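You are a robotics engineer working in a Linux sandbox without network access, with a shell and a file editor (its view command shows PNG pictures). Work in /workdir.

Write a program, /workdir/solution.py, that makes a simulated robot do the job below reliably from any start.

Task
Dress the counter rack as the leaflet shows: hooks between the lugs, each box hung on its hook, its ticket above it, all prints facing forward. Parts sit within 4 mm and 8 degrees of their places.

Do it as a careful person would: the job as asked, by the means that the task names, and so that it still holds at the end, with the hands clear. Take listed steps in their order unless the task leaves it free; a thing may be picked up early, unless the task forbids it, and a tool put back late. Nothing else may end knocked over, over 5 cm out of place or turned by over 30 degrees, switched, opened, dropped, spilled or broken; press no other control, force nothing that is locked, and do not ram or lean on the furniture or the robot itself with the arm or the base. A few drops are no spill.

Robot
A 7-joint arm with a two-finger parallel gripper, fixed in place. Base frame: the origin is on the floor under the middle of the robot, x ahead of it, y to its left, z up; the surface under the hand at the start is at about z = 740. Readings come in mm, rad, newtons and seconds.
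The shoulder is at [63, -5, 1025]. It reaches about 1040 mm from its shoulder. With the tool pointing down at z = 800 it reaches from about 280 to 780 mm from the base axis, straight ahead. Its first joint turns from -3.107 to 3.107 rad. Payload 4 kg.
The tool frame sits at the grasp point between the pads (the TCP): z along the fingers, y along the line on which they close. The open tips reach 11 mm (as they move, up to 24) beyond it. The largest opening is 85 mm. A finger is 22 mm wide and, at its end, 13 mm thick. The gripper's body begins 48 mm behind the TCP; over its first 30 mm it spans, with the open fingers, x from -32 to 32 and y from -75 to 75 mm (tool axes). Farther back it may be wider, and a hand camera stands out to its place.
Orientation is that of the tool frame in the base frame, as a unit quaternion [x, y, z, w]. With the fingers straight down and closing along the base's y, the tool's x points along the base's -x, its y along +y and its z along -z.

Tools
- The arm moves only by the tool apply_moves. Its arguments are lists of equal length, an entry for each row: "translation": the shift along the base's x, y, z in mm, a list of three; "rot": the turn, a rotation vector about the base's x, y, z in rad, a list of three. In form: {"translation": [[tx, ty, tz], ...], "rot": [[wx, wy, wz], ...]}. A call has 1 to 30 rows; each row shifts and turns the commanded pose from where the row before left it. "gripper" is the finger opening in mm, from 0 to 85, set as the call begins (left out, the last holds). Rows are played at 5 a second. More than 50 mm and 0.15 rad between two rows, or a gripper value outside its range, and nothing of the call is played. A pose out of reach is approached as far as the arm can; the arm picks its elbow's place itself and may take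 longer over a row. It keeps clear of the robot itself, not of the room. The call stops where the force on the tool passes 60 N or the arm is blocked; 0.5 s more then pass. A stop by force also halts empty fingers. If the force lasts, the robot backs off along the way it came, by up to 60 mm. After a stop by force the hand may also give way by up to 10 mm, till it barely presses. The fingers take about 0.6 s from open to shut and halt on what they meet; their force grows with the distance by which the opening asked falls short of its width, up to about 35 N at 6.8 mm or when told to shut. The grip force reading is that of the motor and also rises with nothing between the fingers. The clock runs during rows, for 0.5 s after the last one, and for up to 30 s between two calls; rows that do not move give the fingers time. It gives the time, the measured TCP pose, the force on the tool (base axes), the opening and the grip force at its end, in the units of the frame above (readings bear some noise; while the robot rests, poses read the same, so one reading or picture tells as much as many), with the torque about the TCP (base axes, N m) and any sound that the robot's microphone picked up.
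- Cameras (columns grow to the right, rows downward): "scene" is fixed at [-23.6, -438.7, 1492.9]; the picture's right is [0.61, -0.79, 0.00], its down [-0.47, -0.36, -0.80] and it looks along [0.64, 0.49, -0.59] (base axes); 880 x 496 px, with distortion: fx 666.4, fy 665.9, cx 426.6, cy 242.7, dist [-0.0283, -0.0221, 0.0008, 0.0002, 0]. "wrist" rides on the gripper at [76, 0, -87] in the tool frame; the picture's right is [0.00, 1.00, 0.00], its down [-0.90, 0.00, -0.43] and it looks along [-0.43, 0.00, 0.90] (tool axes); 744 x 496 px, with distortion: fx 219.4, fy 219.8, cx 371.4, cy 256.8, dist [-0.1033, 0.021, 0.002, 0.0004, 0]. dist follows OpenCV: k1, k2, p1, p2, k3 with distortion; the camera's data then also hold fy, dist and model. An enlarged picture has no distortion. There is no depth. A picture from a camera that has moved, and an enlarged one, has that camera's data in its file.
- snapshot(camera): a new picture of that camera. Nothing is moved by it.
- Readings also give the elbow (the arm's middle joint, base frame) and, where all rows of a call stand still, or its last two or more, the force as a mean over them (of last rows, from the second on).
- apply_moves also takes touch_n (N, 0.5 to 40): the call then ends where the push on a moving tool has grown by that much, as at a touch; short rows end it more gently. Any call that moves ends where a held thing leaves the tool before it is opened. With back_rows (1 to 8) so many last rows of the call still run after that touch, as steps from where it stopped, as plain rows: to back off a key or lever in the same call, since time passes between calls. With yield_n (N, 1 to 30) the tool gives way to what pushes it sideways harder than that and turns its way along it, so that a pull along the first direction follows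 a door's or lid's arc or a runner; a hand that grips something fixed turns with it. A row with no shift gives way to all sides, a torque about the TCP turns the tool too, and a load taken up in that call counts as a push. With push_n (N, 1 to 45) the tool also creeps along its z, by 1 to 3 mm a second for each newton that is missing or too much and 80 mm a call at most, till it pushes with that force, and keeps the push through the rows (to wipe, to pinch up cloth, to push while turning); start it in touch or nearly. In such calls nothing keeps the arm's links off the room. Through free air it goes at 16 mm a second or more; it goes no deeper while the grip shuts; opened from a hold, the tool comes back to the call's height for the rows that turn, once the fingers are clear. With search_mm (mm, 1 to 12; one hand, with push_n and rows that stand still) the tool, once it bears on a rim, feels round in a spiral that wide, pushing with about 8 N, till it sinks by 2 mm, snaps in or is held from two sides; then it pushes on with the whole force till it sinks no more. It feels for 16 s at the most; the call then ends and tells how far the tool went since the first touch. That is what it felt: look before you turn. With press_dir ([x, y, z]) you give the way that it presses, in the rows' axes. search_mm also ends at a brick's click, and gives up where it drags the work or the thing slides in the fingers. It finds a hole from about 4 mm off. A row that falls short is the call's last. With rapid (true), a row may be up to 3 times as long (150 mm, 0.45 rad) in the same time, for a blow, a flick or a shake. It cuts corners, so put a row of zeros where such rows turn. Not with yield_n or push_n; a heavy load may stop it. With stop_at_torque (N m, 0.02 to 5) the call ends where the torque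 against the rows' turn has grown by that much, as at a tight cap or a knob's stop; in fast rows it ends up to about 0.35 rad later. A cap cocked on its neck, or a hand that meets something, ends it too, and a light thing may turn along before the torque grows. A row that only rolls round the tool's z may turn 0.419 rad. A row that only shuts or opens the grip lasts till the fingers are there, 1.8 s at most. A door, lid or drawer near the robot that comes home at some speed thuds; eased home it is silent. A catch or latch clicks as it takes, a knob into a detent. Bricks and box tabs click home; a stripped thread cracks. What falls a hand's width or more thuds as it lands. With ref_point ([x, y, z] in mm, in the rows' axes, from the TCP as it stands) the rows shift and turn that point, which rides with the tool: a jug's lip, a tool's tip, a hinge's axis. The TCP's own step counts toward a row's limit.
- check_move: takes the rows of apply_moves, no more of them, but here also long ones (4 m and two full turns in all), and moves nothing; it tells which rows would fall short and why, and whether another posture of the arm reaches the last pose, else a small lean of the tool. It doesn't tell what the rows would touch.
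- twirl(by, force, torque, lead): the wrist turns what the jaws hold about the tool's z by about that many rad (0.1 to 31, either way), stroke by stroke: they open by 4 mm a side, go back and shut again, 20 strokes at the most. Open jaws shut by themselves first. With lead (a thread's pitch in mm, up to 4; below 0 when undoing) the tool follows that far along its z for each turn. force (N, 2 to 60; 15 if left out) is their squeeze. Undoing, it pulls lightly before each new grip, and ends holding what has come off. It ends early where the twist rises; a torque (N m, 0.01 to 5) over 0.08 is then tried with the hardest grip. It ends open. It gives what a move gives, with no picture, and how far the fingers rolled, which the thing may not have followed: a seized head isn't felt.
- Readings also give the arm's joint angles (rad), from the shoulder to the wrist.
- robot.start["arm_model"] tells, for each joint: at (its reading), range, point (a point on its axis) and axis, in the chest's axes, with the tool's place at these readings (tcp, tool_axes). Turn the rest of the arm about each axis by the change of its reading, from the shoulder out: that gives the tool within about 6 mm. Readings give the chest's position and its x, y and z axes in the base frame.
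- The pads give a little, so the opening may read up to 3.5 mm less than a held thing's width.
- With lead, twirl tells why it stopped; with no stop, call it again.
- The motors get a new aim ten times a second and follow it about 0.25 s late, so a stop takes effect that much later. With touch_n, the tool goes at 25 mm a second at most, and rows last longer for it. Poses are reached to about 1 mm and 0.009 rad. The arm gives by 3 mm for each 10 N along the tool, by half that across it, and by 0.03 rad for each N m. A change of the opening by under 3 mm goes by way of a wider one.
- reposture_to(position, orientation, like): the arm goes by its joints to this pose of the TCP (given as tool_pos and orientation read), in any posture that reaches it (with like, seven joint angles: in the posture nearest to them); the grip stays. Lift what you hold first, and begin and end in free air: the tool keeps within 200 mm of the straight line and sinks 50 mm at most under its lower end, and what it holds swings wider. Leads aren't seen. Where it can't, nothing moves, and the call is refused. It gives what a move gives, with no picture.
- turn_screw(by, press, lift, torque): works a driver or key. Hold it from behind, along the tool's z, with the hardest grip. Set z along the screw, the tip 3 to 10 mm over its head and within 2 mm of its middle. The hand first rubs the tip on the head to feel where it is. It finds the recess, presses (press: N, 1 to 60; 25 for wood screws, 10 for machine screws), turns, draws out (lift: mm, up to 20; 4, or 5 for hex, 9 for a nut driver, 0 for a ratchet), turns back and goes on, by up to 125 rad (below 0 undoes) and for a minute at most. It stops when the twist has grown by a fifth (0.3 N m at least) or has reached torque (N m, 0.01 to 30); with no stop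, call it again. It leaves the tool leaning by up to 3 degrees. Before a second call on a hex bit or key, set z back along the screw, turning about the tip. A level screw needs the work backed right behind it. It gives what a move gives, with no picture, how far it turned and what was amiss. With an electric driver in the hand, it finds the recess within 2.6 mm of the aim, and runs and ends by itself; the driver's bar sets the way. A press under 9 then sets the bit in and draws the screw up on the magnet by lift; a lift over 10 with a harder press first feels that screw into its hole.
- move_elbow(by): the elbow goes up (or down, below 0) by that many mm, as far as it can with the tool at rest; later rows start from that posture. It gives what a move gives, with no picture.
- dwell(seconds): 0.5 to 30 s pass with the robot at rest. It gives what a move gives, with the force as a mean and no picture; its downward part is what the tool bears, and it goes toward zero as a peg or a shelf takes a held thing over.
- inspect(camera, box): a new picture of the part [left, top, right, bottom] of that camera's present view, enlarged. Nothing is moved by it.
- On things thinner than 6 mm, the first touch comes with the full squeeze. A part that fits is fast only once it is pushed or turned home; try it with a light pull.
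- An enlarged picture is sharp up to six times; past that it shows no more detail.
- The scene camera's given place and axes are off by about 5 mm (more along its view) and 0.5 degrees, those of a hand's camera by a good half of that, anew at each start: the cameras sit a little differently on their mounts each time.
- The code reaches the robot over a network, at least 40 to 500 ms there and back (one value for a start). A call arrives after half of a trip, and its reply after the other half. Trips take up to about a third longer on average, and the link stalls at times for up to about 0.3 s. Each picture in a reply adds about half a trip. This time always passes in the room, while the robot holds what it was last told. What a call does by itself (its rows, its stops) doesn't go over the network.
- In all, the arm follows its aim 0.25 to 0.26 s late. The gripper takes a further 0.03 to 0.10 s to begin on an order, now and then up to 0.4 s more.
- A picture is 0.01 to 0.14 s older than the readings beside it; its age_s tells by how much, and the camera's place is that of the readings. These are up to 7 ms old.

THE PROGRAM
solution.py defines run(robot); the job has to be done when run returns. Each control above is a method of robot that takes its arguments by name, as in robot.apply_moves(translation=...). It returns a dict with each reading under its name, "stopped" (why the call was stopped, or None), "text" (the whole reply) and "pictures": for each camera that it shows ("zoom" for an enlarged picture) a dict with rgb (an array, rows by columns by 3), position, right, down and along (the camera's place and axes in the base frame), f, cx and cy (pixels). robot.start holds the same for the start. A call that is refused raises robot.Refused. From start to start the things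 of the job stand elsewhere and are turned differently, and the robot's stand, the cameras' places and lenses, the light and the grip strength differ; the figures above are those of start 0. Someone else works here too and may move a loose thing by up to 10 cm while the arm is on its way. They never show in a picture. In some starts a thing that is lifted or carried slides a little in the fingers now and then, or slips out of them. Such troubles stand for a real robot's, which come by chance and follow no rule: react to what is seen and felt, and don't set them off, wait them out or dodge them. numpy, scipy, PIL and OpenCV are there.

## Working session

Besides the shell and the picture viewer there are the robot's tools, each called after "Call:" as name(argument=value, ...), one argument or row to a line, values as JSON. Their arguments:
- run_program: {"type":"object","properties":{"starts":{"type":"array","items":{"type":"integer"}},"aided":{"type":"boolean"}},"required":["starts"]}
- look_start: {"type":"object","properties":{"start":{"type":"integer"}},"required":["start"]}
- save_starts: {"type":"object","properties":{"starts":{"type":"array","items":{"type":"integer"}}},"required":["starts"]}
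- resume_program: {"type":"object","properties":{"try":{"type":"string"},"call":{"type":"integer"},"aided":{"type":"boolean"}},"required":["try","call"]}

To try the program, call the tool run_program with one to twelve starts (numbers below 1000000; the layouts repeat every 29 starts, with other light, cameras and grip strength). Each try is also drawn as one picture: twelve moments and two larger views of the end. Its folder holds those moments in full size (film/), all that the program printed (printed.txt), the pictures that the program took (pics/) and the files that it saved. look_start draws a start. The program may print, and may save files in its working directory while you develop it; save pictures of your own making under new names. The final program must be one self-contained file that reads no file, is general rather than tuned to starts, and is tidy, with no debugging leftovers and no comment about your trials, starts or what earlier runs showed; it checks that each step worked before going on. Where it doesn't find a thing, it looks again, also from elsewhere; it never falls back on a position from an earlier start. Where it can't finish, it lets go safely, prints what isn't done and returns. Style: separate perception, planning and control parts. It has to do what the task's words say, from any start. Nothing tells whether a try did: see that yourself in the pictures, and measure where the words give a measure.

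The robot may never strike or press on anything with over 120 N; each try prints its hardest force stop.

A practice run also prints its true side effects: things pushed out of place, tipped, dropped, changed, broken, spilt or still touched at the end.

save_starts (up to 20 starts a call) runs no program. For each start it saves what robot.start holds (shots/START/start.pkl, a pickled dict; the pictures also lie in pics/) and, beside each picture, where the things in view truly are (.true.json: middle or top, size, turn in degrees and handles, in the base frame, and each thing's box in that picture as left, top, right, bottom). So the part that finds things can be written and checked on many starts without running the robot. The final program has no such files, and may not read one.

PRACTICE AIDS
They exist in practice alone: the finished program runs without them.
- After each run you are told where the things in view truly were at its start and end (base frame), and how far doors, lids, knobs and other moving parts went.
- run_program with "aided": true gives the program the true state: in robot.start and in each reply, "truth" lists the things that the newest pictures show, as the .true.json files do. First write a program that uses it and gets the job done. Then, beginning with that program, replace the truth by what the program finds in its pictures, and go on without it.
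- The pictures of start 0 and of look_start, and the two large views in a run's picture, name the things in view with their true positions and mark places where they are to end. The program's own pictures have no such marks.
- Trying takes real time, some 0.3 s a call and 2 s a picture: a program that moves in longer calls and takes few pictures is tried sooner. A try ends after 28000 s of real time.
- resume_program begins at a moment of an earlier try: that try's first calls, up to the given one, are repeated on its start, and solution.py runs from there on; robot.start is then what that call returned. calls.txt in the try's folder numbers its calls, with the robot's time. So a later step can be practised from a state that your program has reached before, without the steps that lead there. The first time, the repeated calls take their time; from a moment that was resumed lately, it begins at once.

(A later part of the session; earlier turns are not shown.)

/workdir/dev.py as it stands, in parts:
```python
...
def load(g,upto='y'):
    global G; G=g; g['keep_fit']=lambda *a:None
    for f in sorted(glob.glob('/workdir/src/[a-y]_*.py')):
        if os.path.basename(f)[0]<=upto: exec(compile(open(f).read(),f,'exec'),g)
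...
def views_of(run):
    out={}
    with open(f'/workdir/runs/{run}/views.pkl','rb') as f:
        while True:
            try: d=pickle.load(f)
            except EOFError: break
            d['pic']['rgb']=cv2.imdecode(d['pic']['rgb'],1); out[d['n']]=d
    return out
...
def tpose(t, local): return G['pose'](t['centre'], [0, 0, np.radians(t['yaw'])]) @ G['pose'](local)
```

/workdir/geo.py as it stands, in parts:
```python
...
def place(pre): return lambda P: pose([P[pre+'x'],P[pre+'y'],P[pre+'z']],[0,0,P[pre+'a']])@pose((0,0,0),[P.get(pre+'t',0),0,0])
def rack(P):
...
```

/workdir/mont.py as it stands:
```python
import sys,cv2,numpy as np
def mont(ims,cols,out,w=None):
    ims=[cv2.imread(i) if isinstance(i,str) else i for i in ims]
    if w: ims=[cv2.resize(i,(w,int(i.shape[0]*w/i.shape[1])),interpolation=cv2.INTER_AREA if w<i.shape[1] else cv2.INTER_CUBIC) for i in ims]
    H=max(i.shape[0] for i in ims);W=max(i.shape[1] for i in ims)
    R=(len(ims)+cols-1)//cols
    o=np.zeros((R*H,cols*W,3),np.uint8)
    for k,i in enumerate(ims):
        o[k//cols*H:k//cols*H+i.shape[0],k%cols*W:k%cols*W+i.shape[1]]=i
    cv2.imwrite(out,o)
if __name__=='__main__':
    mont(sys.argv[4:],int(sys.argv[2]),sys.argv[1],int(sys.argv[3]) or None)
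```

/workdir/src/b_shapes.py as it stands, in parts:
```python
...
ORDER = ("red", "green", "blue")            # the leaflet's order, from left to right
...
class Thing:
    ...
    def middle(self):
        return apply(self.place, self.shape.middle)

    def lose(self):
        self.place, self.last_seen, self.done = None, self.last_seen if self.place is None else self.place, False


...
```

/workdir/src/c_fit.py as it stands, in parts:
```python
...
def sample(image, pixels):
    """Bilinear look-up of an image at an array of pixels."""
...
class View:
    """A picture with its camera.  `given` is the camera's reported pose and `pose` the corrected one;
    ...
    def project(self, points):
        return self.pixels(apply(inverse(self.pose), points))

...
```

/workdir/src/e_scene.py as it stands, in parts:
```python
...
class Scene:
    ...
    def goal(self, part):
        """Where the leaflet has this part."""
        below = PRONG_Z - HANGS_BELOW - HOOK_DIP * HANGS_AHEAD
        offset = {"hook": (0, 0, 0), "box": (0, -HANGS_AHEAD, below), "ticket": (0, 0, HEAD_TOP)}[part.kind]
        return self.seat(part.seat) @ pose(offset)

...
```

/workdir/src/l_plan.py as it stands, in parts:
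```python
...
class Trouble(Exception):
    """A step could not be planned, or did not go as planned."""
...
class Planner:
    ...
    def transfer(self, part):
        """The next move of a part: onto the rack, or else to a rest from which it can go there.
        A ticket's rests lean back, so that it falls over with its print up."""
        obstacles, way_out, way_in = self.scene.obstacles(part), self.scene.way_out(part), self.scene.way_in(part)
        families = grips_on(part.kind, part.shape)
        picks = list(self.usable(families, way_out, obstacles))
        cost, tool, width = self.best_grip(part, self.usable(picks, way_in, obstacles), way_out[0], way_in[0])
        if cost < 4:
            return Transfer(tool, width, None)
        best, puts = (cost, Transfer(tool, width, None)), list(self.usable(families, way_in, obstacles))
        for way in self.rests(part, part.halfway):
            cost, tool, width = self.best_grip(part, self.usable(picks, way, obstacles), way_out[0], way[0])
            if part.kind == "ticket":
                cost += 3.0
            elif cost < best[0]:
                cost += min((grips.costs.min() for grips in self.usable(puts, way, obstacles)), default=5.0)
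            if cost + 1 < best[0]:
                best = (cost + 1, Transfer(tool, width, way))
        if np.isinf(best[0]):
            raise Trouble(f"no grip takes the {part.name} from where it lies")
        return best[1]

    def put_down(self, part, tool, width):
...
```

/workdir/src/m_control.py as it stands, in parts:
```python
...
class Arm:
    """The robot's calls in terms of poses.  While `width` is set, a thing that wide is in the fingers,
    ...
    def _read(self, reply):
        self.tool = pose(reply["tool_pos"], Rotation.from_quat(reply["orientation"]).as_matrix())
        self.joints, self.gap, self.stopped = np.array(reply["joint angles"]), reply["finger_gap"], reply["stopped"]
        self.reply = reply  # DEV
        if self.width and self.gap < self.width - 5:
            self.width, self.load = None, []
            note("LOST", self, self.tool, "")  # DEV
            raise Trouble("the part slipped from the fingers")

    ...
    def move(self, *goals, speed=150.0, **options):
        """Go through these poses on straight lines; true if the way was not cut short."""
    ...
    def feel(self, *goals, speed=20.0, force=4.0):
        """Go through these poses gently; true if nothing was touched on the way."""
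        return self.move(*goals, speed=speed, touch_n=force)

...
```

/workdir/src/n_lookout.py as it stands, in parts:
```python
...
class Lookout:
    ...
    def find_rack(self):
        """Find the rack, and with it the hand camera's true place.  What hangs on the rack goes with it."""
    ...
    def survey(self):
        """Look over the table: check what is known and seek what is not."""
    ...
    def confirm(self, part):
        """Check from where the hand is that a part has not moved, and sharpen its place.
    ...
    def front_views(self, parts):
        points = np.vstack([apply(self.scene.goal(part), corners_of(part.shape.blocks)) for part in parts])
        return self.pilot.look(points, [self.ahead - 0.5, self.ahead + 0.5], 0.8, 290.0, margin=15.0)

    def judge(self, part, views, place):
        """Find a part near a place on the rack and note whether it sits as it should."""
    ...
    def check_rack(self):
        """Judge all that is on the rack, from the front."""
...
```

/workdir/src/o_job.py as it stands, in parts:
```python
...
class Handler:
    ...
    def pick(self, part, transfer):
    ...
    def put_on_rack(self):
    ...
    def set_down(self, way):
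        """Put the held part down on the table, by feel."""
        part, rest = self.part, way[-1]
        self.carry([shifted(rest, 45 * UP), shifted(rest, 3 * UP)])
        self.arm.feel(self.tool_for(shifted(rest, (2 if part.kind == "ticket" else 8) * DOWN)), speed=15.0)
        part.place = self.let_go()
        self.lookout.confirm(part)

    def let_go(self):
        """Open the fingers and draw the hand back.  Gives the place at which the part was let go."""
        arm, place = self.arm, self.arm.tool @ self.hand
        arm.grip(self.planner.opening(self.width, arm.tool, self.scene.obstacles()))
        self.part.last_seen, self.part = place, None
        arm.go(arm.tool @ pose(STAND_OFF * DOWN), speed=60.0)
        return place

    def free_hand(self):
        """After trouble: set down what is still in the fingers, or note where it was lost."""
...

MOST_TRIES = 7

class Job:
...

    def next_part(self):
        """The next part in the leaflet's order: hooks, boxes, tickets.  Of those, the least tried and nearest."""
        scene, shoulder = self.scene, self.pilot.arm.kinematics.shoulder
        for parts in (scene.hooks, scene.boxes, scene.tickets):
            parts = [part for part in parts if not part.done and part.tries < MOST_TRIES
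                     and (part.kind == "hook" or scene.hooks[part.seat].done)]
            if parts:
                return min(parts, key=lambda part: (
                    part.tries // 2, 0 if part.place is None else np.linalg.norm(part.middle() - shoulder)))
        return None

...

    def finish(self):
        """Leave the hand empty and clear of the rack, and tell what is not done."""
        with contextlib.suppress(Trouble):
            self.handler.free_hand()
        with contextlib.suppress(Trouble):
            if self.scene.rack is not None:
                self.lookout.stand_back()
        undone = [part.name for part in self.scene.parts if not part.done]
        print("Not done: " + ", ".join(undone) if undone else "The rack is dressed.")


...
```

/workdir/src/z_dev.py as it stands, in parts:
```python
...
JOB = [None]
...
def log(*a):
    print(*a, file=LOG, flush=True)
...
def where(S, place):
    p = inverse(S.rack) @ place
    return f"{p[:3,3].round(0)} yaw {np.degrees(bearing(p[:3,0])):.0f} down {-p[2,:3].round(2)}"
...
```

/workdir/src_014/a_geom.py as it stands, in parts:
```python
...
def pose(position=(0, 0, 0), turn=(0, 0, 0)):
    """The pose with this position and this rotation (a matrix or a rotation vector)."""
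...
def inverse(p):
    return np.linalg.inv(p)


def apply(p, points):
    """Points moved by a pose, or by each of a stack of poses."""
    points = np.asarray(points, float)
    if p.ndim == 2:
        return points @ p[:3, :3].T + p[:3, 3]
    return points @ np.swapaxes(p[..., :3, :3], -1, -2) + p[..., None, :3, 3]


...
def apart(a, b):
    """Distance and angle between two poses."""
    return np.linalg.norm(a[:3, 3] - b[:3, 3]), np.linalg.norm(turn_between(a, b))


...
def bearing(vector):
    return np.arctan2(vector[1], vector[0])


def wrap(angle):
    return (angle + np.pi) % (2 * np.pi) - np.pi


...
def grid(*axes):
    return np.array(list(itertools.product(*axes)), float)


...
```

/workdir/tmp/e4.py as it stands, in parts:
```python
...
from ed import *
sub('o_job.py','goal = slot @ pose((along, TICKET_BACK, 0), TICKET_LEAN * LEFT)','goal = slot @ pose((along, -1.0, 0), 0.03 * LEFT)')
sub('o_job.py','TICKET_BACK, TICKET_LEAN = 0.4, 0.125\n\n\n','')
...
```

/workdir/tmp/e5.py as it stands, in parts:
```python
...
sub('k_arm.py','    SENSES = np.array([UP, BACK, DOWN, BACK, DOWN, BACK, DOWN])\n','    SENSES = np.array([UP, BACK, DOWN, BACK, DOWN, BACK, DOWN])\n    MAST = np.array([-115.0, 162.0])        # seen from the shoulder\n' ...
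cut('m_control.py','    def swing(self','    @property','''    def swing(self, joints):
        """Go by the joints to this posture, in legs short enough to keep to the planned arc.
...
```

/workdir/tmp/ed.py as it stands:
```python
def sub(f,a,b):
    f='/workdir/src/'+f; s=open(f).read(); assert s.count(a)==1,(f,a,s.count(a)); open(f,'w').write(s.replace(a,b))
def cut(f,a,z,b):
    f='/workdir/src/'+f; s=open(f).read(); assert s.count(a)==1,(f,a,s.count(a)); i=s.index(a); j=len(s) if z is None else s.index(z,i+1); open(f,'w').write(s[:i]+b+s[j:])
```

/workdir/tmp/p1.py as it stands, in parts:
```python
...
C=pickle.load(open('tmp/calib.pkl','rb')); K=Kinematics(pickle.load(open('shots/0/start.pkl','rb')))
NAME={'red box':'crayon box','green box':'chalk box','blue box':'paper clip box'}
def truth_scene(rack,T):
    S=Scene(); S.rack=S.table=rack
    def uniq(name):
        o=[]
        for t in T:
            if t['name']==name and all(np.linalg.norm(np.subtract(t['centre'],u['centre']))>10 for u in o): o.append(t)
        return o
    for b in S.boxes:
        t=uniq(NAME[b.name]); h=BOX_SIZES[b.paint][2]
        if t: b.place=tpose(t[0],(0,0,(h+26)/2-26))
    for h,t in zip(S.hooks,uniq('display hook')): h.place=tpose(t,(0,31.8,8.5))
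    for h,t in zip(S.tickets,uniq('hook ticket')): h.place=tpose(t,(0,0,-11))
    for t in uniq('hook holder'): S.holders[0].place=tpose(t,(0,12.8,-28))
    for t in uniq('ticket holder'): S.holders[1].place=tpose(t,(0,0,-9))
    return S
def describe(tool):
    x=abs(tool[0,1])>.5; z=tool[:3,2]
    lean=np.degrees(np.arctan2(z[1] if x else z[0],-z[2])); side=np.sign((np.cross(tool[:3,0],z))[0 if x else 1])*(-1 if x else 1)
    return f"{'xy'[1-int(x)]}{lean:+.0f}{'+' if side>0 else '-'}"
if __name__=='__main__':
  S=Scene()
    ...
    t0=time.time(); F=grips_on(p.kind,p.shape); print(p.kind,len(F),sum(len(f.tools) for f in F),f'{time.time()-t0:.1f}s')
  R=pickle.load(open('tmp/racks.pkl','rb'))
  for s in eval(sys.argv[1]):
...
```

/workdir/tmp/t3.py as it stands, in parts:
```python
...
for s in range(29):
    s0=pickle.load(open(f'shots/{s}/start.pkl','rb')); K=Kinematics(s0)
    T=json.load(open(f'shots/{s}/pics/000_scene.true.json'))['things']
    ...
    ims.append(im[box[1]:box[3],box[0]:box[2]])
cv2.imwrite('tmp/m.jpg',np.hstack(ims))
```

```bash
cd /workdir; ls runs/022_start27; tail -5 runs/022_start27/printed.txt; tail -3 runs/022_start27/calls.txt; grep END runs/022*/log.txt; grep -c REFUSED runs/022*/log.txt; grep -v "^      " runs/022_start27/log.txt | sed -n '/PART red ticket/,$p' | cut -c1-200 | head -60; grep LOST runs/022_start27/log.txt | cut -c1-200
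```

```text
calls.txt
end.pkl
film
film.png
fits.pkl
log.txt
pics
printed.txt
refits.pkl
solution.py
views.pkl
red ticket: the part slipped from the fingers; looking again
red ticket: the red ticket is not as it was seen before; looking again
The rack is dressed.
591 1269.7 s inspect
592 1277.1 s reposture_to
593 1281.8 s reposture_to
runs/022_start1/log.txt:END 812.8 real 988 [('blue box', 2)]
runs/022_start12/log.txt:END 914.1 real 1026 []
runs/022_start13/log.txt:END 661.4 real 843 []
runs/022_start27/log.txt:END 1281.8 real 1458 [('red ticket', 3)]
runs/022_start3/log.txt:END 705.0 real 908 []
runs/022_start8/log.txt:END 807.7 real 1011 [('red ticket', 4)]
runs/022_start1/log.txt:0
runs/022_start12/log.txt:0
runs/022_start13/log.txt:0
runs/022_start27/log.txt:0
runs/022_start3/log.txt:0
runs/022_start8/log.txt:0
PART red ticket [214. -34.  19.] yaw -8 down [ 0.    0.04 -1.  ] x+23+ tip [0.  4.2 9.8] 
    fit red ticket pics [59] score 0.85 sup 1.00 moved [ 0.5  0.3 -0. ] [-0.   0.   0.3] TRUE err [ 1.   0.2 -0.5] tilt 3/3
    fit red ticket pics [60] score 0.63 sup 0.97 moved [ 0.  -0.7  0.1] [-0.2 -0.2 -0.1] TRUE err [ 0.9 -0.4 -0.4] tilt 3/3
    held red ticket pics [61] score 0.75 sup 0.97 moved [ 0.6 -0.5  0.3] [ 0.  -0.1 -1.1] TRUE err [-0.  -0.3 -0.8] tilt 3/2
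TROUBLE the part slipped from the fingers
  RACK again 0.97 0.98 [-0.1  0.1  0. ] [-0. -0.  0.] TRUE err fit [0.3 0.  0. ] kept [ 0.4 -0.1  0. ]
    fit hook holder pics [62, 63, 64] score 0.95 sup 0.96 moved [-0.1  0.   0. ] [ 0.  -0.  -0.4] TRUE err [-0.4 -0.   0. ] tilt 0/0
    fit ticket holder pics [64, 65, 66] score 0.63 sup 0.74 moved [ 0.3 -0.5 -0. ] [-0.   0.   0.2] TRUE err [0.8 0.2 0. ] tilt 0/0
    fit green ticket pics [64, 65, 66, 67] score 0.65 sup 0.98 moved [ 0.1 -0.1 -0.1] [ 0.3 -0.1  0.1] TRUE err [ 0.2  0.1 -0.7] tilt 3/3
SEEK red ticket False [(0.48, '[204. -85.  19.] yaw 176 down [-0.   -0.01 -1.  ]'), (0.39, '[194. -86.  19.] yaw -136 down [-0.    0.01 -1.  ]'), (0.36, '[213. -87.  19.] yaw 128 down [ 0.    0.01 -1.
    fit red ticket pics [64, 65, 66, 67] score 0.46 sup 0.35 moved [ 0.1 -1.6 -0. ] [-0.2  0.8  1.1] TRUE err [-0.3 -1.7 10.9] tilt 1/90
    fit red ticket pics [68, 69] score 0.42 sup 0.15 moved [-2.   4.9 -0.2] [-1.  -0.6 -0.3] TRUE err [ 1.5 -8.6 10.8] tilt 1/90
SEEK red ticket True [(0.94, '[205. -71.  20.] yaw -5 down [ 0.01 -1.   -0.04]'), (0.77, '[ 202. -107.   21.] yaw 176 down [-0.02 -1.    0.03]'), (0.66, '[205. -71.  19.] yaw 176 down [-0.02  1.   -0.
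    fit red ticket pics [70, 71] score 0.93 sup 0.85 moved [ 0.2  0.7 -0.2] [ 0.2 -0.4  0.2] TRUE err [0.4 0.1 0.3] tilt 90/90
    fit red ticket pics [70, 71] score 0.73 sup 0.73 moved [0.  0.7 0.2] [0.9 0.1 0.2] TRUE err [ -0.8 -13.9   0.3] tilt 90/90
    fit red ticket pics [70, 71] score 0.65 sup 0.79 moved [-0.2 -0.8  0. ] [-0.9  0.  -0.1] TRUE err [0.4 0.  0.3] tilt 90/90
PART red ticket [205. -70.  19.] yaw -5 down [-0. -1. -0.] x-45- tip [ 0.   0.7 20.7] REST [  67. -200.   13.] yaw 90 down [-0.    0.37 -0.93]
    fit red ticket pics [72] score 0.68 sup 0.79 moved [-0.3 -0.  -0.1] [ 0. -0. -0.] TRUE err [0.1 0.2 0.3] tilt 90/90
    fit red ticket pics [73] score 0.62 sup 1.00 moved [ 0. -0. -1.] [-0.  0.  0.] TRUE err [0.2 1.2 0.3] tilt 90/90
    held red ticket pics [74] score 0.57 sup 1.00 moved [-0.7  0.1 -1.1] [1.5 0.2 0.2] TRUE err [0.8 0.9 0.4] tilt 92/92
    fit red ticket pics [75] score 0.05 sup 0.33 moved [-0.1  1.1  0.5] [-0.6 -0.4  0.4] TRUE err [-1.  -0.4 22.7] tilt 23/90
TROUBLE the red ticket is not as it was seen before
  RACK again 0.97 0.98 [-0.   0.1 -0. ] [-0. -0. -0.] TRUE err fit [0.3 0.1 0. ] kept [ 0.4 -0.1  0. ]
    fit hook holder pics [76, 77, 78] score 0.95 sup 0.98 moved [0.1 0.2 0. ] [ 0. -0. -0.] TRUE err [-0.4  0.2  0. ] tilt 0/0
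    fit ticket holder pics [78, 79, 80] score 0.93 sup 0.95 moved [-0.9  2.5  0. ] [ 0.  -0.   0.4] TRUE err [ 0.2 -0.1  0. ] tilt 0/0
    fit green ticket pics [78, 79, 80, 81] score 0.68 sup 0.97 moved [-1.1  2.9 -0.4] [-2.6  0.   0.2] TRUE err [ 0.3  0.1 -0.9] tilt 1/0
SEEK red ticket False []
SEEK red ticket True [(0.85, '[  75. -200.    2.] yaw 90 down [-0.    1.    0.01]'), (0.59, '[  75. -200.    3.] yaw -91 down [-0.04 -1.    0.05]'), (0.52, '[  53. -201.    2.] yaw -90 down [0.03 1.  
    fit red ticket pics [82, 83] score 0.86 sup 0.81 moved [-0.3 -2.2  0.2] [-0.3 -0.   1.9] TRUE err [ 1.2 -0.   0.3] tilt 90/90
    fit red ticket pics [82, 83] score 0.65 sup 0.90 moved [-0.2  1.6  0. ] [-0.2  0.   3.2] TRUE err [ 1.2 -0.   0.3] tilt 90/90
    fit red ticket pics [82, 83] score 0.51 sup 0.47 moved [-0.1 -1.5  0.7] [ 0.2 -0.  -0.5] TRUE err [2.5 0.  0.3] tilt 90/90
PART green ticket [218.   3.  18.] yaw -7 down [ 0.01 -0.01 -1.  ] x+68+ tip [ 0.   7.4 16.9] 
    fit green ticket pics [84] score 0.75 sup 0.86 moved [ 0.3  0.1 -0.3] [-0.2 -0.4 -0.1] TRUE err [ 0.5  0.2 -1.2] tilt 0/0
    fit green ticket pics [85] score 0.66 sup 0.86 moved [-0.1 -0.8  0.2] [-0.5 -0.  -0. ] TRUE err [ 0.3 -0.4 -0.9] tilt 0/0
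    held green ticket pics [86] score 0.61 sup 0.74 moved [ 0.5  0.4 -0.3] [-0.1  0.2 -0.5] TRUE err [ 0.3 -0.5 -1.1] tilt 0/0
    held green ticket pics [86] score 0.61 sup 0.74 moved [ 0.5  0.4 -0.3] [-0.1  0.2 -0.6] TRUE err [ 0.3 -0.5 -1.1] tilt 0/0
  RACK again 0.29 0.85 [ 0.3 -0.7 -0. ] [ 0.   0.  -0.4] TRUE err fit [ 0.5 -0.7 -0. ] kept [ 0.4 -0.   0. ]
RACK [0.68, 0.38, 0.24, 0.22]
CALIB [[-0.7055779540701063, 0.7086323099677596, 0.0, 590.748231521912], [-0.7086323099677596, -0.7055779540701063, 0.0, -457.2584936222241], [0.0, 0.0, 1.0, 740.0337068321237], [0.0, 0.0, 0.0, 1.0]] 
    held green ticket pics [91] score 0.72 sup 0.80 moved [ 0.6  2.2 -1.7] [-0.1 -0.1 -0. ] TRUE err [ 0.5 -0.5 -0.5] tilt 1/1
    fit middle hook pics [91] score 0.57 sup 0.89 moved [ 0.4 -0.8 -0.1] [ 0.2 -0.2 -0. ] TRUE err [ 0.7 -1.   0.4] tilt 3/3
  TICKET height 2.8698363469659256
  TICKET down -0.6132422044886496 [1.06 1.2  0.8 ]
    fit green ticket pics [92] score 0.73 sup 0.79 moved [ 0.4  0.5 -0.6] [1.8 0.5 0.4] TRUE err [ 0.6  0.7 -1.8] tilt 3/3
    fit green ticket pics [92] score 0.73 sup 0.80 moved [ 0.2  1.5 -1. ] [-1.8  0.   0.3] TRUE err [ 0.6  1.  -1.4] tilt 5/3
  JUDGE green ticket 0.73 misfit 0.63 [ 0.2 -0.9 -0.8] [ 5.  -0.   0.3]
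PART red ticket [  74. -200.    1.] yaw 90 down [-0.  1.  0.] x+90+ tip [ 0.  1. 20.] 
    fit red ticket pics [93] score 0.81 sup 0.75 moved [ 0.2  0.  -0.8] [ 0.  -0.1  0. ] TRUE err [2.  0.1 0.3] tilt 90/90
    fit red ticket pics [94] score 0.77 sup 0.75 moved [ 0.2 -0.   0. ] [-0.  -0.3 -0. ] TRUE err [1.9 0.3 0.3] tilt 90/90
    held red ticket pics [95] score 0.76 sup 0.79 moved [ 0.5  2.1 -0.6] [ 3.1 -0.1  0. ] TRUE err [ 3.2  0.1 -0.6] tilt 87/90
  RACK again 0.45 0.86 [ 0.6 -1.4 -0.1] [-0.1 -0.  -0.4] TRUE err fit [ 0.8 -1.1 -0.1] kept [0.4 0.1 0. ]
    held red ticket pics [97] score 0.74 sup 0.74 moved [ 0.5 -0.2  0.1] [-0.1 -0.4 -0.3] TRUE err [ 0.9 -0.5 -1.9] tilt 0/3
    fit left hook pics [97] score 0.43 sup 0.86 moved [ 0.6 -0.9 -0.2] [ 0.2 -0.1 -0.2] TRUE err [ 0.2 -1.5  0.3] tilt 3/3
  TICKET height 11.329267121769835
    held red ticket pics [98] score 0.77 sup 0.76 moved [ 0.5 -1.1  1.3] [-2.3 -0.4 -0.4] TRUE err [ 0.7 -1.1 -0.8] tilt 1/0
    fit left hook pics [98] score 0.42 sup 0.88 moved [-0.  -0.6 -0.2] [ 0.6 -0.  -0.1] TRUE err [ 0.2 -1.1  0.1] tilt 3/3
  TICKET height 2.9081939126642595
  TICKET down 0.5495122686377378 [-1.06  6.15  1.3 ]
    fit red ticket pics [99] score 0.77 sup 0.70 moved [ 0.5  1.5 -1.6] [ 4.  -0.5 -0.4] TRUE err [ 0.6  0.2 -1.6] tilt 6/3
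    fit red ticket pics [99] score 0.76 sup 0.84 moved [ 0.2  0.6 -0.6] [-3.9 -0.   0.2] TRUE err [ 0.5 -0.7 -1. ] tilt 3/3
      LOST t=676.1 at [ 197.3 -106.5  191.2] miss [0. 0. 0.] 0.000 F [ 0.   0.9 -0.5] gap 0.2  stopped in row 5: the held thing left the tool; the commanded pose is now the measured one
```

```bash
cd /workdir && cat > tmp/ev.py <<'EOF'
# true end state (from the last pictures' truth of aided runs) in the rack's frame, against the nominal places
import sys; sys.path.insert(0,'/workdir')
from dev import *
load(globals(),'e')
def last_truth(run):
    out=[]
    with open(f'/workdir/runs/{run}/views.pkl','rb') as f:
        while True:
            try: d=pickle.load(f)
            except EOFError: break
            out.append(d['truth'] or [])
    return [t for T in out[::-1][:7] for t in T], [t for T in out for t in T if 'rack' in t['name']]
NOM={'display hook':(-31.8,177.0),'hook ticket':(0,213.5),'crayon box':(-36.5,110.5),'chalk box':(-36.5,114.5),'paper clip box':(-36.5,123.5)}
def report(T,rack):
    seen={}
    for t in T:
        if t['name'] in NOM:
            p=apply(inverse(rack),t['centre']); i=round(p[0]/90)
            d=p-(90*i,*NOM[t['name']]); yaw=np.degrees(wrap(np.radians(t['yaw'])-bearing(rack[:3,0])))
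            seen.setdefault((t['name'].split()[-1],i),f"{d[0]:+.1f},{d[1]:+.1f},{d[2]:+.1f}={np.linalg.norm(d):.1f} y{yaw:+.0f} t{t.get('tilt','')}")
    for k in ('hook','box','ticket'): print('  ',k[:3],' | '.join(v for (n,i),v in sorted(seen.items()) if n==k))
if __name__=='__main__':
    for run in sys.argv[1:]:
        run=os.path.basename(run); T,R=last_truth(run); print(run)
        report(T,tpose(R[-1],(0,22.5,-95)))
EOF
python3 tmp/ev.py runs/020* runs/022*; grep -v "^      " runs/022_start8/log.txt | grep -E "PART|TROUBLE" | tail -8 | cut -c1-150;  grep -v "^      " runs/022_start1/log.txt | sed -n '/PART blue box/,/PART.*ticket/p' | grep -E "PART|JUDGE|TROUBLE|blue box pics" | cut -c1-170
```

```text
020_start0
   hoo -0.0,-0.7,-2.0=2.1 y+0 t3 | +0.0,-0.7,-2.0=2.1 y+0 t3 | +1.0,-0.7,-2.0=2.3 y+0 t3
   box -0.0,+0.0,-1.5=1.5 y+0 t0 | +0.0,-1.0,-1.5=1.8 y+0 t0 | +1.0,-1.0,-1.5=2.1 y+179 t1
   tic -0.0,-2.5,+0.5=2.5 y-1 t3 | +1.0,-3.5,+0.5=3.7 y+0 t4 | +1.0,-3.5,+0.5=3.7 y+0 t4
020_start5
   hoo +0.0,-0.7,-2.0=2.1 y+0 t3 | +1.0,-0.7,-2.0=2.3 y+0 t3 | -1.0,-0.7,-2.0=2.3 y+0 t3
   box +1.0,+0.0,-1.5=1.8 y+0 t0 | +1.0,-1.0,-1.5=2.1 y+0 t0 | -1.0,-1.0,-1.5=2.1 y+0 t0
   tic +1.0,-2.5,+0.5=2.7 y-1 t3 | +1.0,-2.5,+0.5=2.7 y+0 t3 | +0.0,-2.5,+0.5=2.5 y+0 t3
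022_start1
   hoo +0.2,+0.1,-2.0=2.0 y+0 t3 | +0.7,+0.1,-2.0=2.1 y+0 t3 | +1.2,+0.1,-2.0=2.3 y+0 t3
   box +0.2,+0.6,-1.5=1.6 y+0 t0 | +1.4,-1.6,-1.5=2.6 y+0 t0 | +0.5,-0.1,-1.5=1.6 y+0 t0
   tic +0.2,-2.0,+0.5=2.1 y+0 t4 | +0.7,-2.0,+0.5=2.2 y+0 t3 | -0.2,-2.0,+0.5=2.1 y+0 t3
022_start12
   hoo -1.2,+0.1,-2.0=2.3 y+0 t3 | -0.7,+0.1,-2.0=2.1 y+0 t3 | -0.2,+0.1,-2.0=2.0 y+0 t3
   box -0.5,-0.1,-1.5=1.6 y+0 t0 | -0.7,+0.6,-1.5=1.8 y+0 t1 | +0.5,-0.1,-1.5=1.6 y+0 t0
   tic -1.2,-2.0,+0.5=2.4 y+0 t3 | -1.4,-2.7,+0.5=3.1 y+0 t3 | -0.2,-2.0,+0.5=2.1 y+0 t3
022_start13
   hoo +0.9,-0.6,-2.0=2.3 y+0 t3 | -0.7,+0.1,-2.0=2.1 y+0 t3 | -0.9,-0.6,-2.0=2.3 y+0 t3
   box +0.9,+1.3,-1.5=2.2 y+1 t1 | -0.7,-0.8,-1.5=1.9 y+0 t0 | -0.2,+0.6,-1.5=1.6 y+1 t0
   tic +0.9,-2.7,+0.5=2.9 y+0 t6 | -1.4,-2.7,+0.5=3.1 y+0 t3 | -0.9,-2.7,+0.5=2.9 y+0 t3
022_start27
   hoo +0.2,+0.1,-2.0=2.0 y+0 t3 | +0.7,+0.1,-2.0=2.1 y+0 t3 | -0.2,+0.1,-2.0=2.0 y+0 t3
   box -0.5,+1.3,-1.5=2.0 y+0 t0 | -0.0,-0.1,-1.5=1.5 y+0 t1 | -0.2,-0.8,-1.5=1.7 y+0 t0
   tic +0.2,-2.0,+0.5=2.1 y+0 t3 | -0.0,-2.7,+0.5=2.7 y+0 t3 | +0.5,-2.7,+0.5=2.8 y+0 t4
022_start3
   hoo +0.2,+0.1,-2.0=2.0 y+0 t3 | +0.7,+0.1,-2.0=2.1 y+0 t3 | -0.2,+0.1,-2.0=2.0 y+0 t3
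   box +0.2,+0.6,-1.5=1.6 y+0 t0 | +0.7,+0.6,-1.5=1.8 y+0 t1 | -0.2,+0.6,-1.5=1.6 y+0 t0
   tic -0.5,-2.7,+0.5=2.8 y+0 t3 | +1.4,-2.7,+0.5=3.1 y+0 t3 | -0.9,-2.7,+0.5=2.9 y+0 t3
022_start8
   hoo -1.2,+0.1,-2.0=2.3 y+0 t3 | -0.7,+0.1,-2.0=2.1 y+0 t3 | +0.5,+0.8,-2.0=2.2 y+0 t3
   box -1.2,+0.6,-1.5=2.0 y+0 t0 | -0.7,+0.6,-1.5=1.8 y+0 t0 | +0.5,+1.3,-1.5=2.0 y+1 t0
   tic -0.5,-2.7,+0.5=2.8 y+0 t3 | -0.0,-2.7,+0.5=2.7 y+0 t3 | -0.2,-2.0,+0.5=2.1 y-1 t4
PART red box [ 168. -202.   88.] yaw 54 down [-0. -0. -1.] x+23+ tip [  0.    3.8 -31.2] 
PART blue box [  58. -170.   62.] yaw -12 down [-0. -0. -1.] x+11+ tip [  0.    2.  -31.8] 
PART blue ticket [214.   1.  19.] yaw -18 down [ 0.   -0.04 -1.  ] x+68+ tip [-0.  -3.2 21.3] 
TROUBLE no grip takes the red ticket from where it lies
TROUBLE no grip takes the red ticket from where it lies
PART green ticket [236.  69.  18.] yaw -18 down [-0.01 -0.01 -1.  ] x+11+ tip [0.  2.1 9.2] 
TROUBLE no grip takes the red ticket from where it lies
PART red ticket [225.  36.  19.] yaw -18 down [-0.    0.06 -1.  ] x+11+ tip [ 0.   8.  10.4] 
PART blue box [  79. -202.   62.] yaw 6 down [ 0.  0. -1.] y+0+ tip [  0.   0. -33.] REST [-220. -200.   62.] yaw 90 down [-0. -0. -1.]
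    fit blue box pics [38] score 0.91 sup 0.91 moved [-1.  -0.3 -0. ] [ 0.  -0.   0.4] TRUE err [-1.  -0.7  0. ] tilt 0/0
    fit blue box pics [39] score 0.86 sup 0.86 moved [-0.2 -0.2  0. ] [-0. -0.  0.] TRUE err [-1.2 -0.9  0. ] tilt 0/0
    held blue box pics [40] score 0.85 sup 0.81 moved [-0.7 -0.2 -0.9] [-0.5 -0.6  0.2] TRUE err [-1.8 -1.  -1.1] tilt 1/0
    fit blue box pics [41] score 0.90 sup 0.91 moved [0.3 0.2 0.8] [-0.2  0.3  0.2] TRUE err [-0. -2.  0.] tilt 0/0
PART blue box [-220. -200.   62.] yaw 90 down [-0. -0. -1.] x+23+ tip [  0.    3.8 -31.2] 
    fit blue box pics [42] score 0.93 sup 0.98 moved [ 1.6 -1.2  0. ] [-0.   0.   0.1] TRUE err [ 1.2 -0.4  0. ] tilt 0/0
    fit blue box pics [43] score 0.72 sup 0.75 moved [-0.1  0.5 -0. ] [ 0. -0.  0.] TRUE err [ 0.7 -0.5  0. ] tilt 0/0
    held blue box pics [44] score 0.68 sup 0.79 moved [ 0.5 -0.9 -1.5] [0.6 0.1 0.3] TRUE err [ 0.8 -0.6 -0.8] tilt 1/0
    held blue box pics [46] score 0.76 sup 0.91 moved [0.2 0.5 0.8] [0.  0.2 0.3] TRUE err [-0.  -0.8 -0.1] tilt 0/1
    fit blue box pics [47] score 0.90 sup 0.96 moved [ 0.2  0.8 -0.1] [-1.8  0.1  0. ] TRUE err [-0.  -0.8 -0.7] tilt 2/1
  JUDGE blue box 0.90 misfit 0.61 [ 1.3 -0.8 -0.5] [-1.8  0.1  0.1]
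PART red box [ 151. -213.   88.] yaw -10 down [ 0.  0. -1.] x+23+ tip [  0.    3.8 -31.2] 
  JUDGE red box 0.93 misfit 0.58 [ 0.2 -0.9 -0.7] [-1.5  0.3  0.3]
PART blue ticket [ 235. -131.   18.] yaw 8 down [ 0.   -0.04 -1.  ] x+23+ tip [0.  4.2 9.8] 
```

```bash
cd /workdir && cat > tmp/t5.py <<'EOF'
import sys; sys.path.insert(0,'/workdir')
from dev import *
load(globals(),'e')
R=pickle.load(open('tmp/racks.pkl','rb')); ims=[]
for s in range(32):
    best=None
    for cam in ('scene',):
        v=View(pickle.load(open(f'shots/{s}/start.pkl','rb'))['pictures'][cam])
        F=R[s]@pose((0,58,0),(-0.3,0,0))
        P=apply(F,grid(np.arange(285,0,-1.3),[0],np.arange(-530,-110,1.3))[:,::-1])
        im=sample(v.rgb,v.project(P)).reshape(len(np.arange(285,0,-1.3)),-1,3)[:,:,::-1]
        im=np.clip(im*(200/np.percentile(im,80)),0,255).astype(np.uint8).copy()
        cv2.putText(im,str(s),(3,210),0,.6,(0,0,255),2); ims.append(im)
mont(ims,6,'tmp/m.jpg',324)
EOF
python3 tmp/t5.py
```

```text
Traceback (most recent call last):
  File "/workdir/tmp/t5.py", line 9, in <module>
    F=R[s]@pose((0,58,0),(-0.3,0,0))
      ~^^^
KeyError: 29
```

View /workdir/tmp/m.jpg

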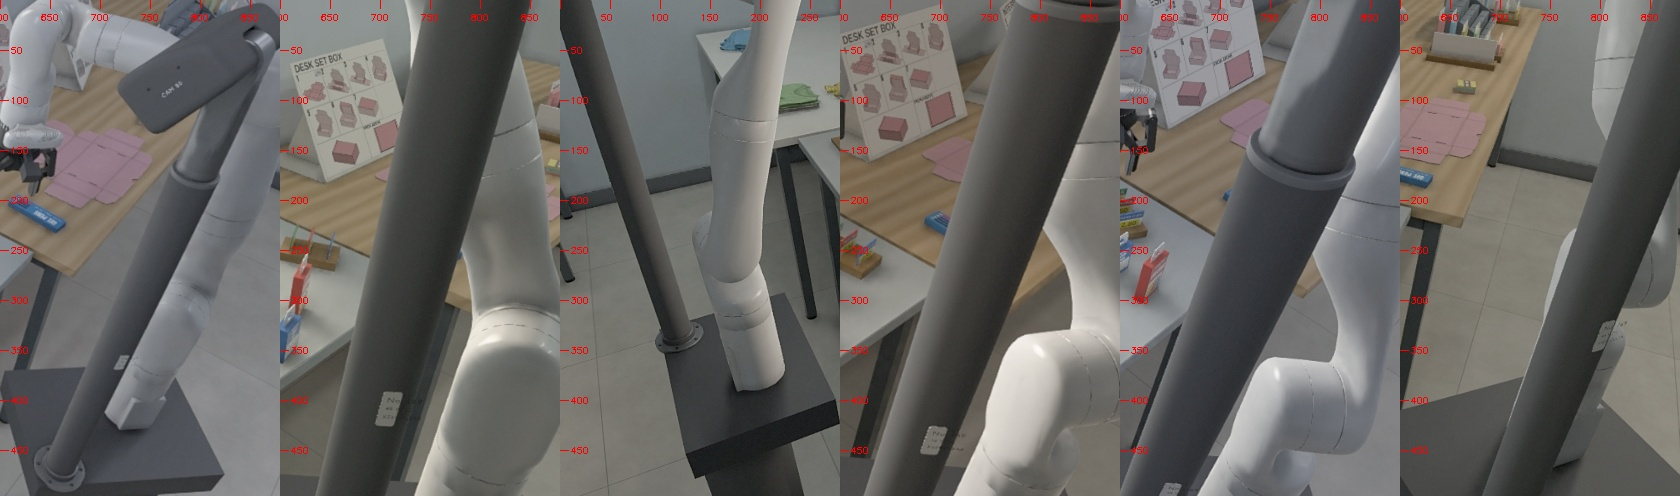

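```bash
cd /workdir && sed -i 's/range(32)/range(29)/' tmp/t5.py && python3 tmp/t5.py
```

```text
(no output)
```

View /workdir/tmp/m.jpg

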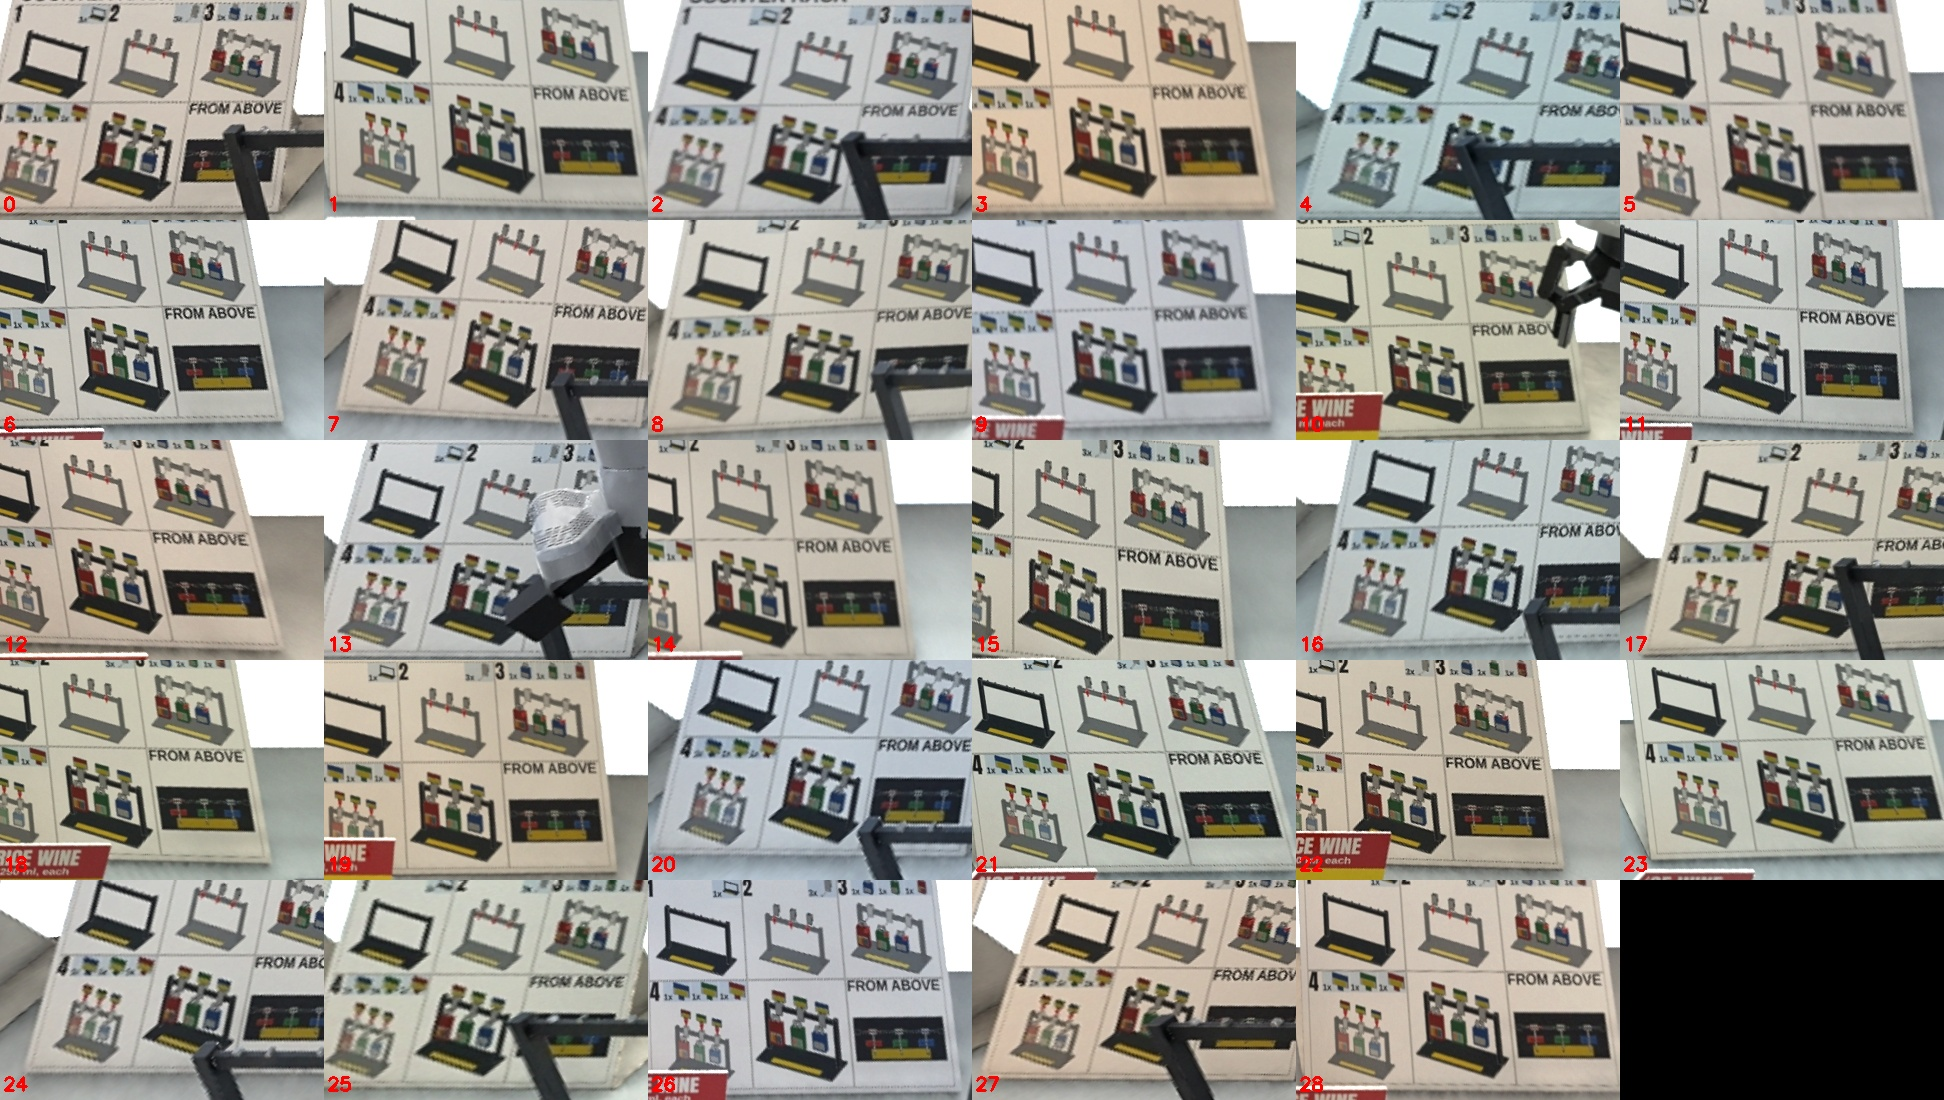

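```bash
cd /workdir && cat > tmp/e7.py <<'EOF'
import sys; sys.path.insert(0,'/workdir/tmp')
from ed import *
cut('o_job.py','    def next_part(self):','    def finish(self):','''    def due(self):
        """The parts of the leaflet's next step (hooks, boxes, tickets), the least tried and nearest first."""
        scene, shoulder = self.scene, self.pilot.arm.kinematics.shoulder
        for parts in (scene.hooks, scene.boxes, scene.tickets):
            parts = [part for part in parts if not part.done and part.tries < MOST_TRIES
                     and (part.kind == "hook" or scene.hooks[part.seat].done)]
            if parts:
                return sorted(parts, key=lambda part: (
                    part.tries // 3, np.inf if part.place is None else np.linalg.norm(part.middle() - shoulder)))
        return []

    def choose(self, parts):
        """The first of these parts that is in sight and can be gripped, and its next move."""
        for part in parts:
            transfer = None if part.place is None else self.pilot.planner.transfer(part)
            if transfer is not None:
                part.tries += 1
                return part, transfer
            log("NO GRIP", part.name, part.place is not None and where(self.scene, part.place))  # DEV
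        for part in parts:
            part.tries += 3
        raise Trouble("out of sight or out of reach: " + ", ".join(part.name for part in parts))

    def handle(self, part, transfer):
        log("PART", part.name, where(self.scene, part.place), describe(transfer))  # DEV
        self.handler.pick(part, transfer)
        if transfer.rest:
            self.handler.set_down(transfer.rest)
        else:
            self.handler.put_on_rack()

    def recover(self, part):
        """Free the hand and look anew, at the rack too if a part was lost right at its place."""
        with contextlib.suppress(Trouble):
            self.handler.free_hand()
        with contextlib.suppress(Trouble):
            if part is not None and part.place is None and apart(part.last_seen, self.scene.goal(part))[0] < 50:
                last_seen = part.last_seen
                self.lookout.judge(part, self.lookout.front_views([part]), self.scene.goal(part))
                part.last_seen = last_seen
            self.lookout.survey()

    def work(self):
        self.lookout.find_rack()
        self.lookout.survey()
        for _ in range(3):
            while parts := self.due():
                part = None
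                try:
                    part, transfer = self.choose(parts)
                    self.handle(part, transfer)
                    if part.place is None:
                        self.lookout.survey()
                except Trouble as trouble:
                    print(f"Looking again: {trouble}")
                    log("TROUBLE", trouble)  # DEV
                    self.recover(part)
            with contextlib.suppress(Trouble):
                self.lookout.check_rack()
            if not self.due():
                break

''')
sub('o_job.py','MOST_TRIES = 7','MOST_TRIES = 9')
sub('o_job.py','''        part.place = self.let_go()
        self.lookout.confirm(part)
''','''        part.place = self.let_go()
        if part.kind == "ticket":
            part.lose()
        else:
            self.lookout.confirm(part)
''')
sub('o_job.py','"""Put the held part down on the table, by feel."""','"""Put the held part down on the table, by feel.  A ticket falls over there and has to be sought."""')
sub('l_plan.py','''        if np.isinf(best[0]):
            raise Trouble(f"no grip takes the {part.name} from where it lies")
        return best[1]
''','''        return best[1] if np.isfinite(best[0]) else None
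''')
sub('l_plan.py','''"""The next move of a part: onto the rack, or else to a rest from which it can go there.
        A ticket's rests lean back, so that it falls over with its print up."""''','''"""The next move of a part: onto the rack, or else to a rest from which it can go there; None if no
        grip takes it.  A ticket's rests lean back, so that it falls over with its print up."""''')
sub('m_control.py','raise Trouble("the part slipped from the fingers")','raise Trouble("a part slipped from the fingers")')
EOF
python3 tmp/e7.py; cat > tmp/x4.py <<'EOF'
# development only: let parts fall at random moments to exercise the recovery
import random
_plain_call = Arm._call
PLAN = {}
def _dropping_call(self, control, **a):
    _plain_call(self, control, **a)
    H = JOB[0] and JOB[0].handler
    if H and self.width and H.part and H.part.name in PLAN and control != 'dwell' and 'touch_n' not in a:
        PLAN[H.part.name] -= 1
        if PLAN[H.part.name] <= 0:
            del PLAN[H.part.name]
            log('DROP', H.part.name, where(JOB[0].scene, self.tool @ H.hand))
            z = np.zeros((4, 3)).tolist()
            self.robot.apply_moves(translation=z, rot=z, gripper=self.width + 4)
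            self._read(self.robot.apply_moves(translation=z, rot=z, gripper=0.0))
Arm._call = _dropping_call
_plain_run = run
def run(robot):
    dice = random.Random(str(robot.start['tool_pos']) + SALT)
    for names, n in zip((['left hook', 'middle hook', 'right hook'], [c + ' box' for c in ORDER], [c + ' ticket' for c in ORDER]), DROPS):
        for name in dice.sample(names, n): PLAN[name] = dice.choice([1, 2, 2, 3, 3, 4])
    _plain_run(robot)
EOF
echo "SALT='a'; DROPS=(1,1,1)" > tmp/x4a.py; python3 build.py tmp/x4.py tmp/x4a.py
```

```text
1964 lines
```

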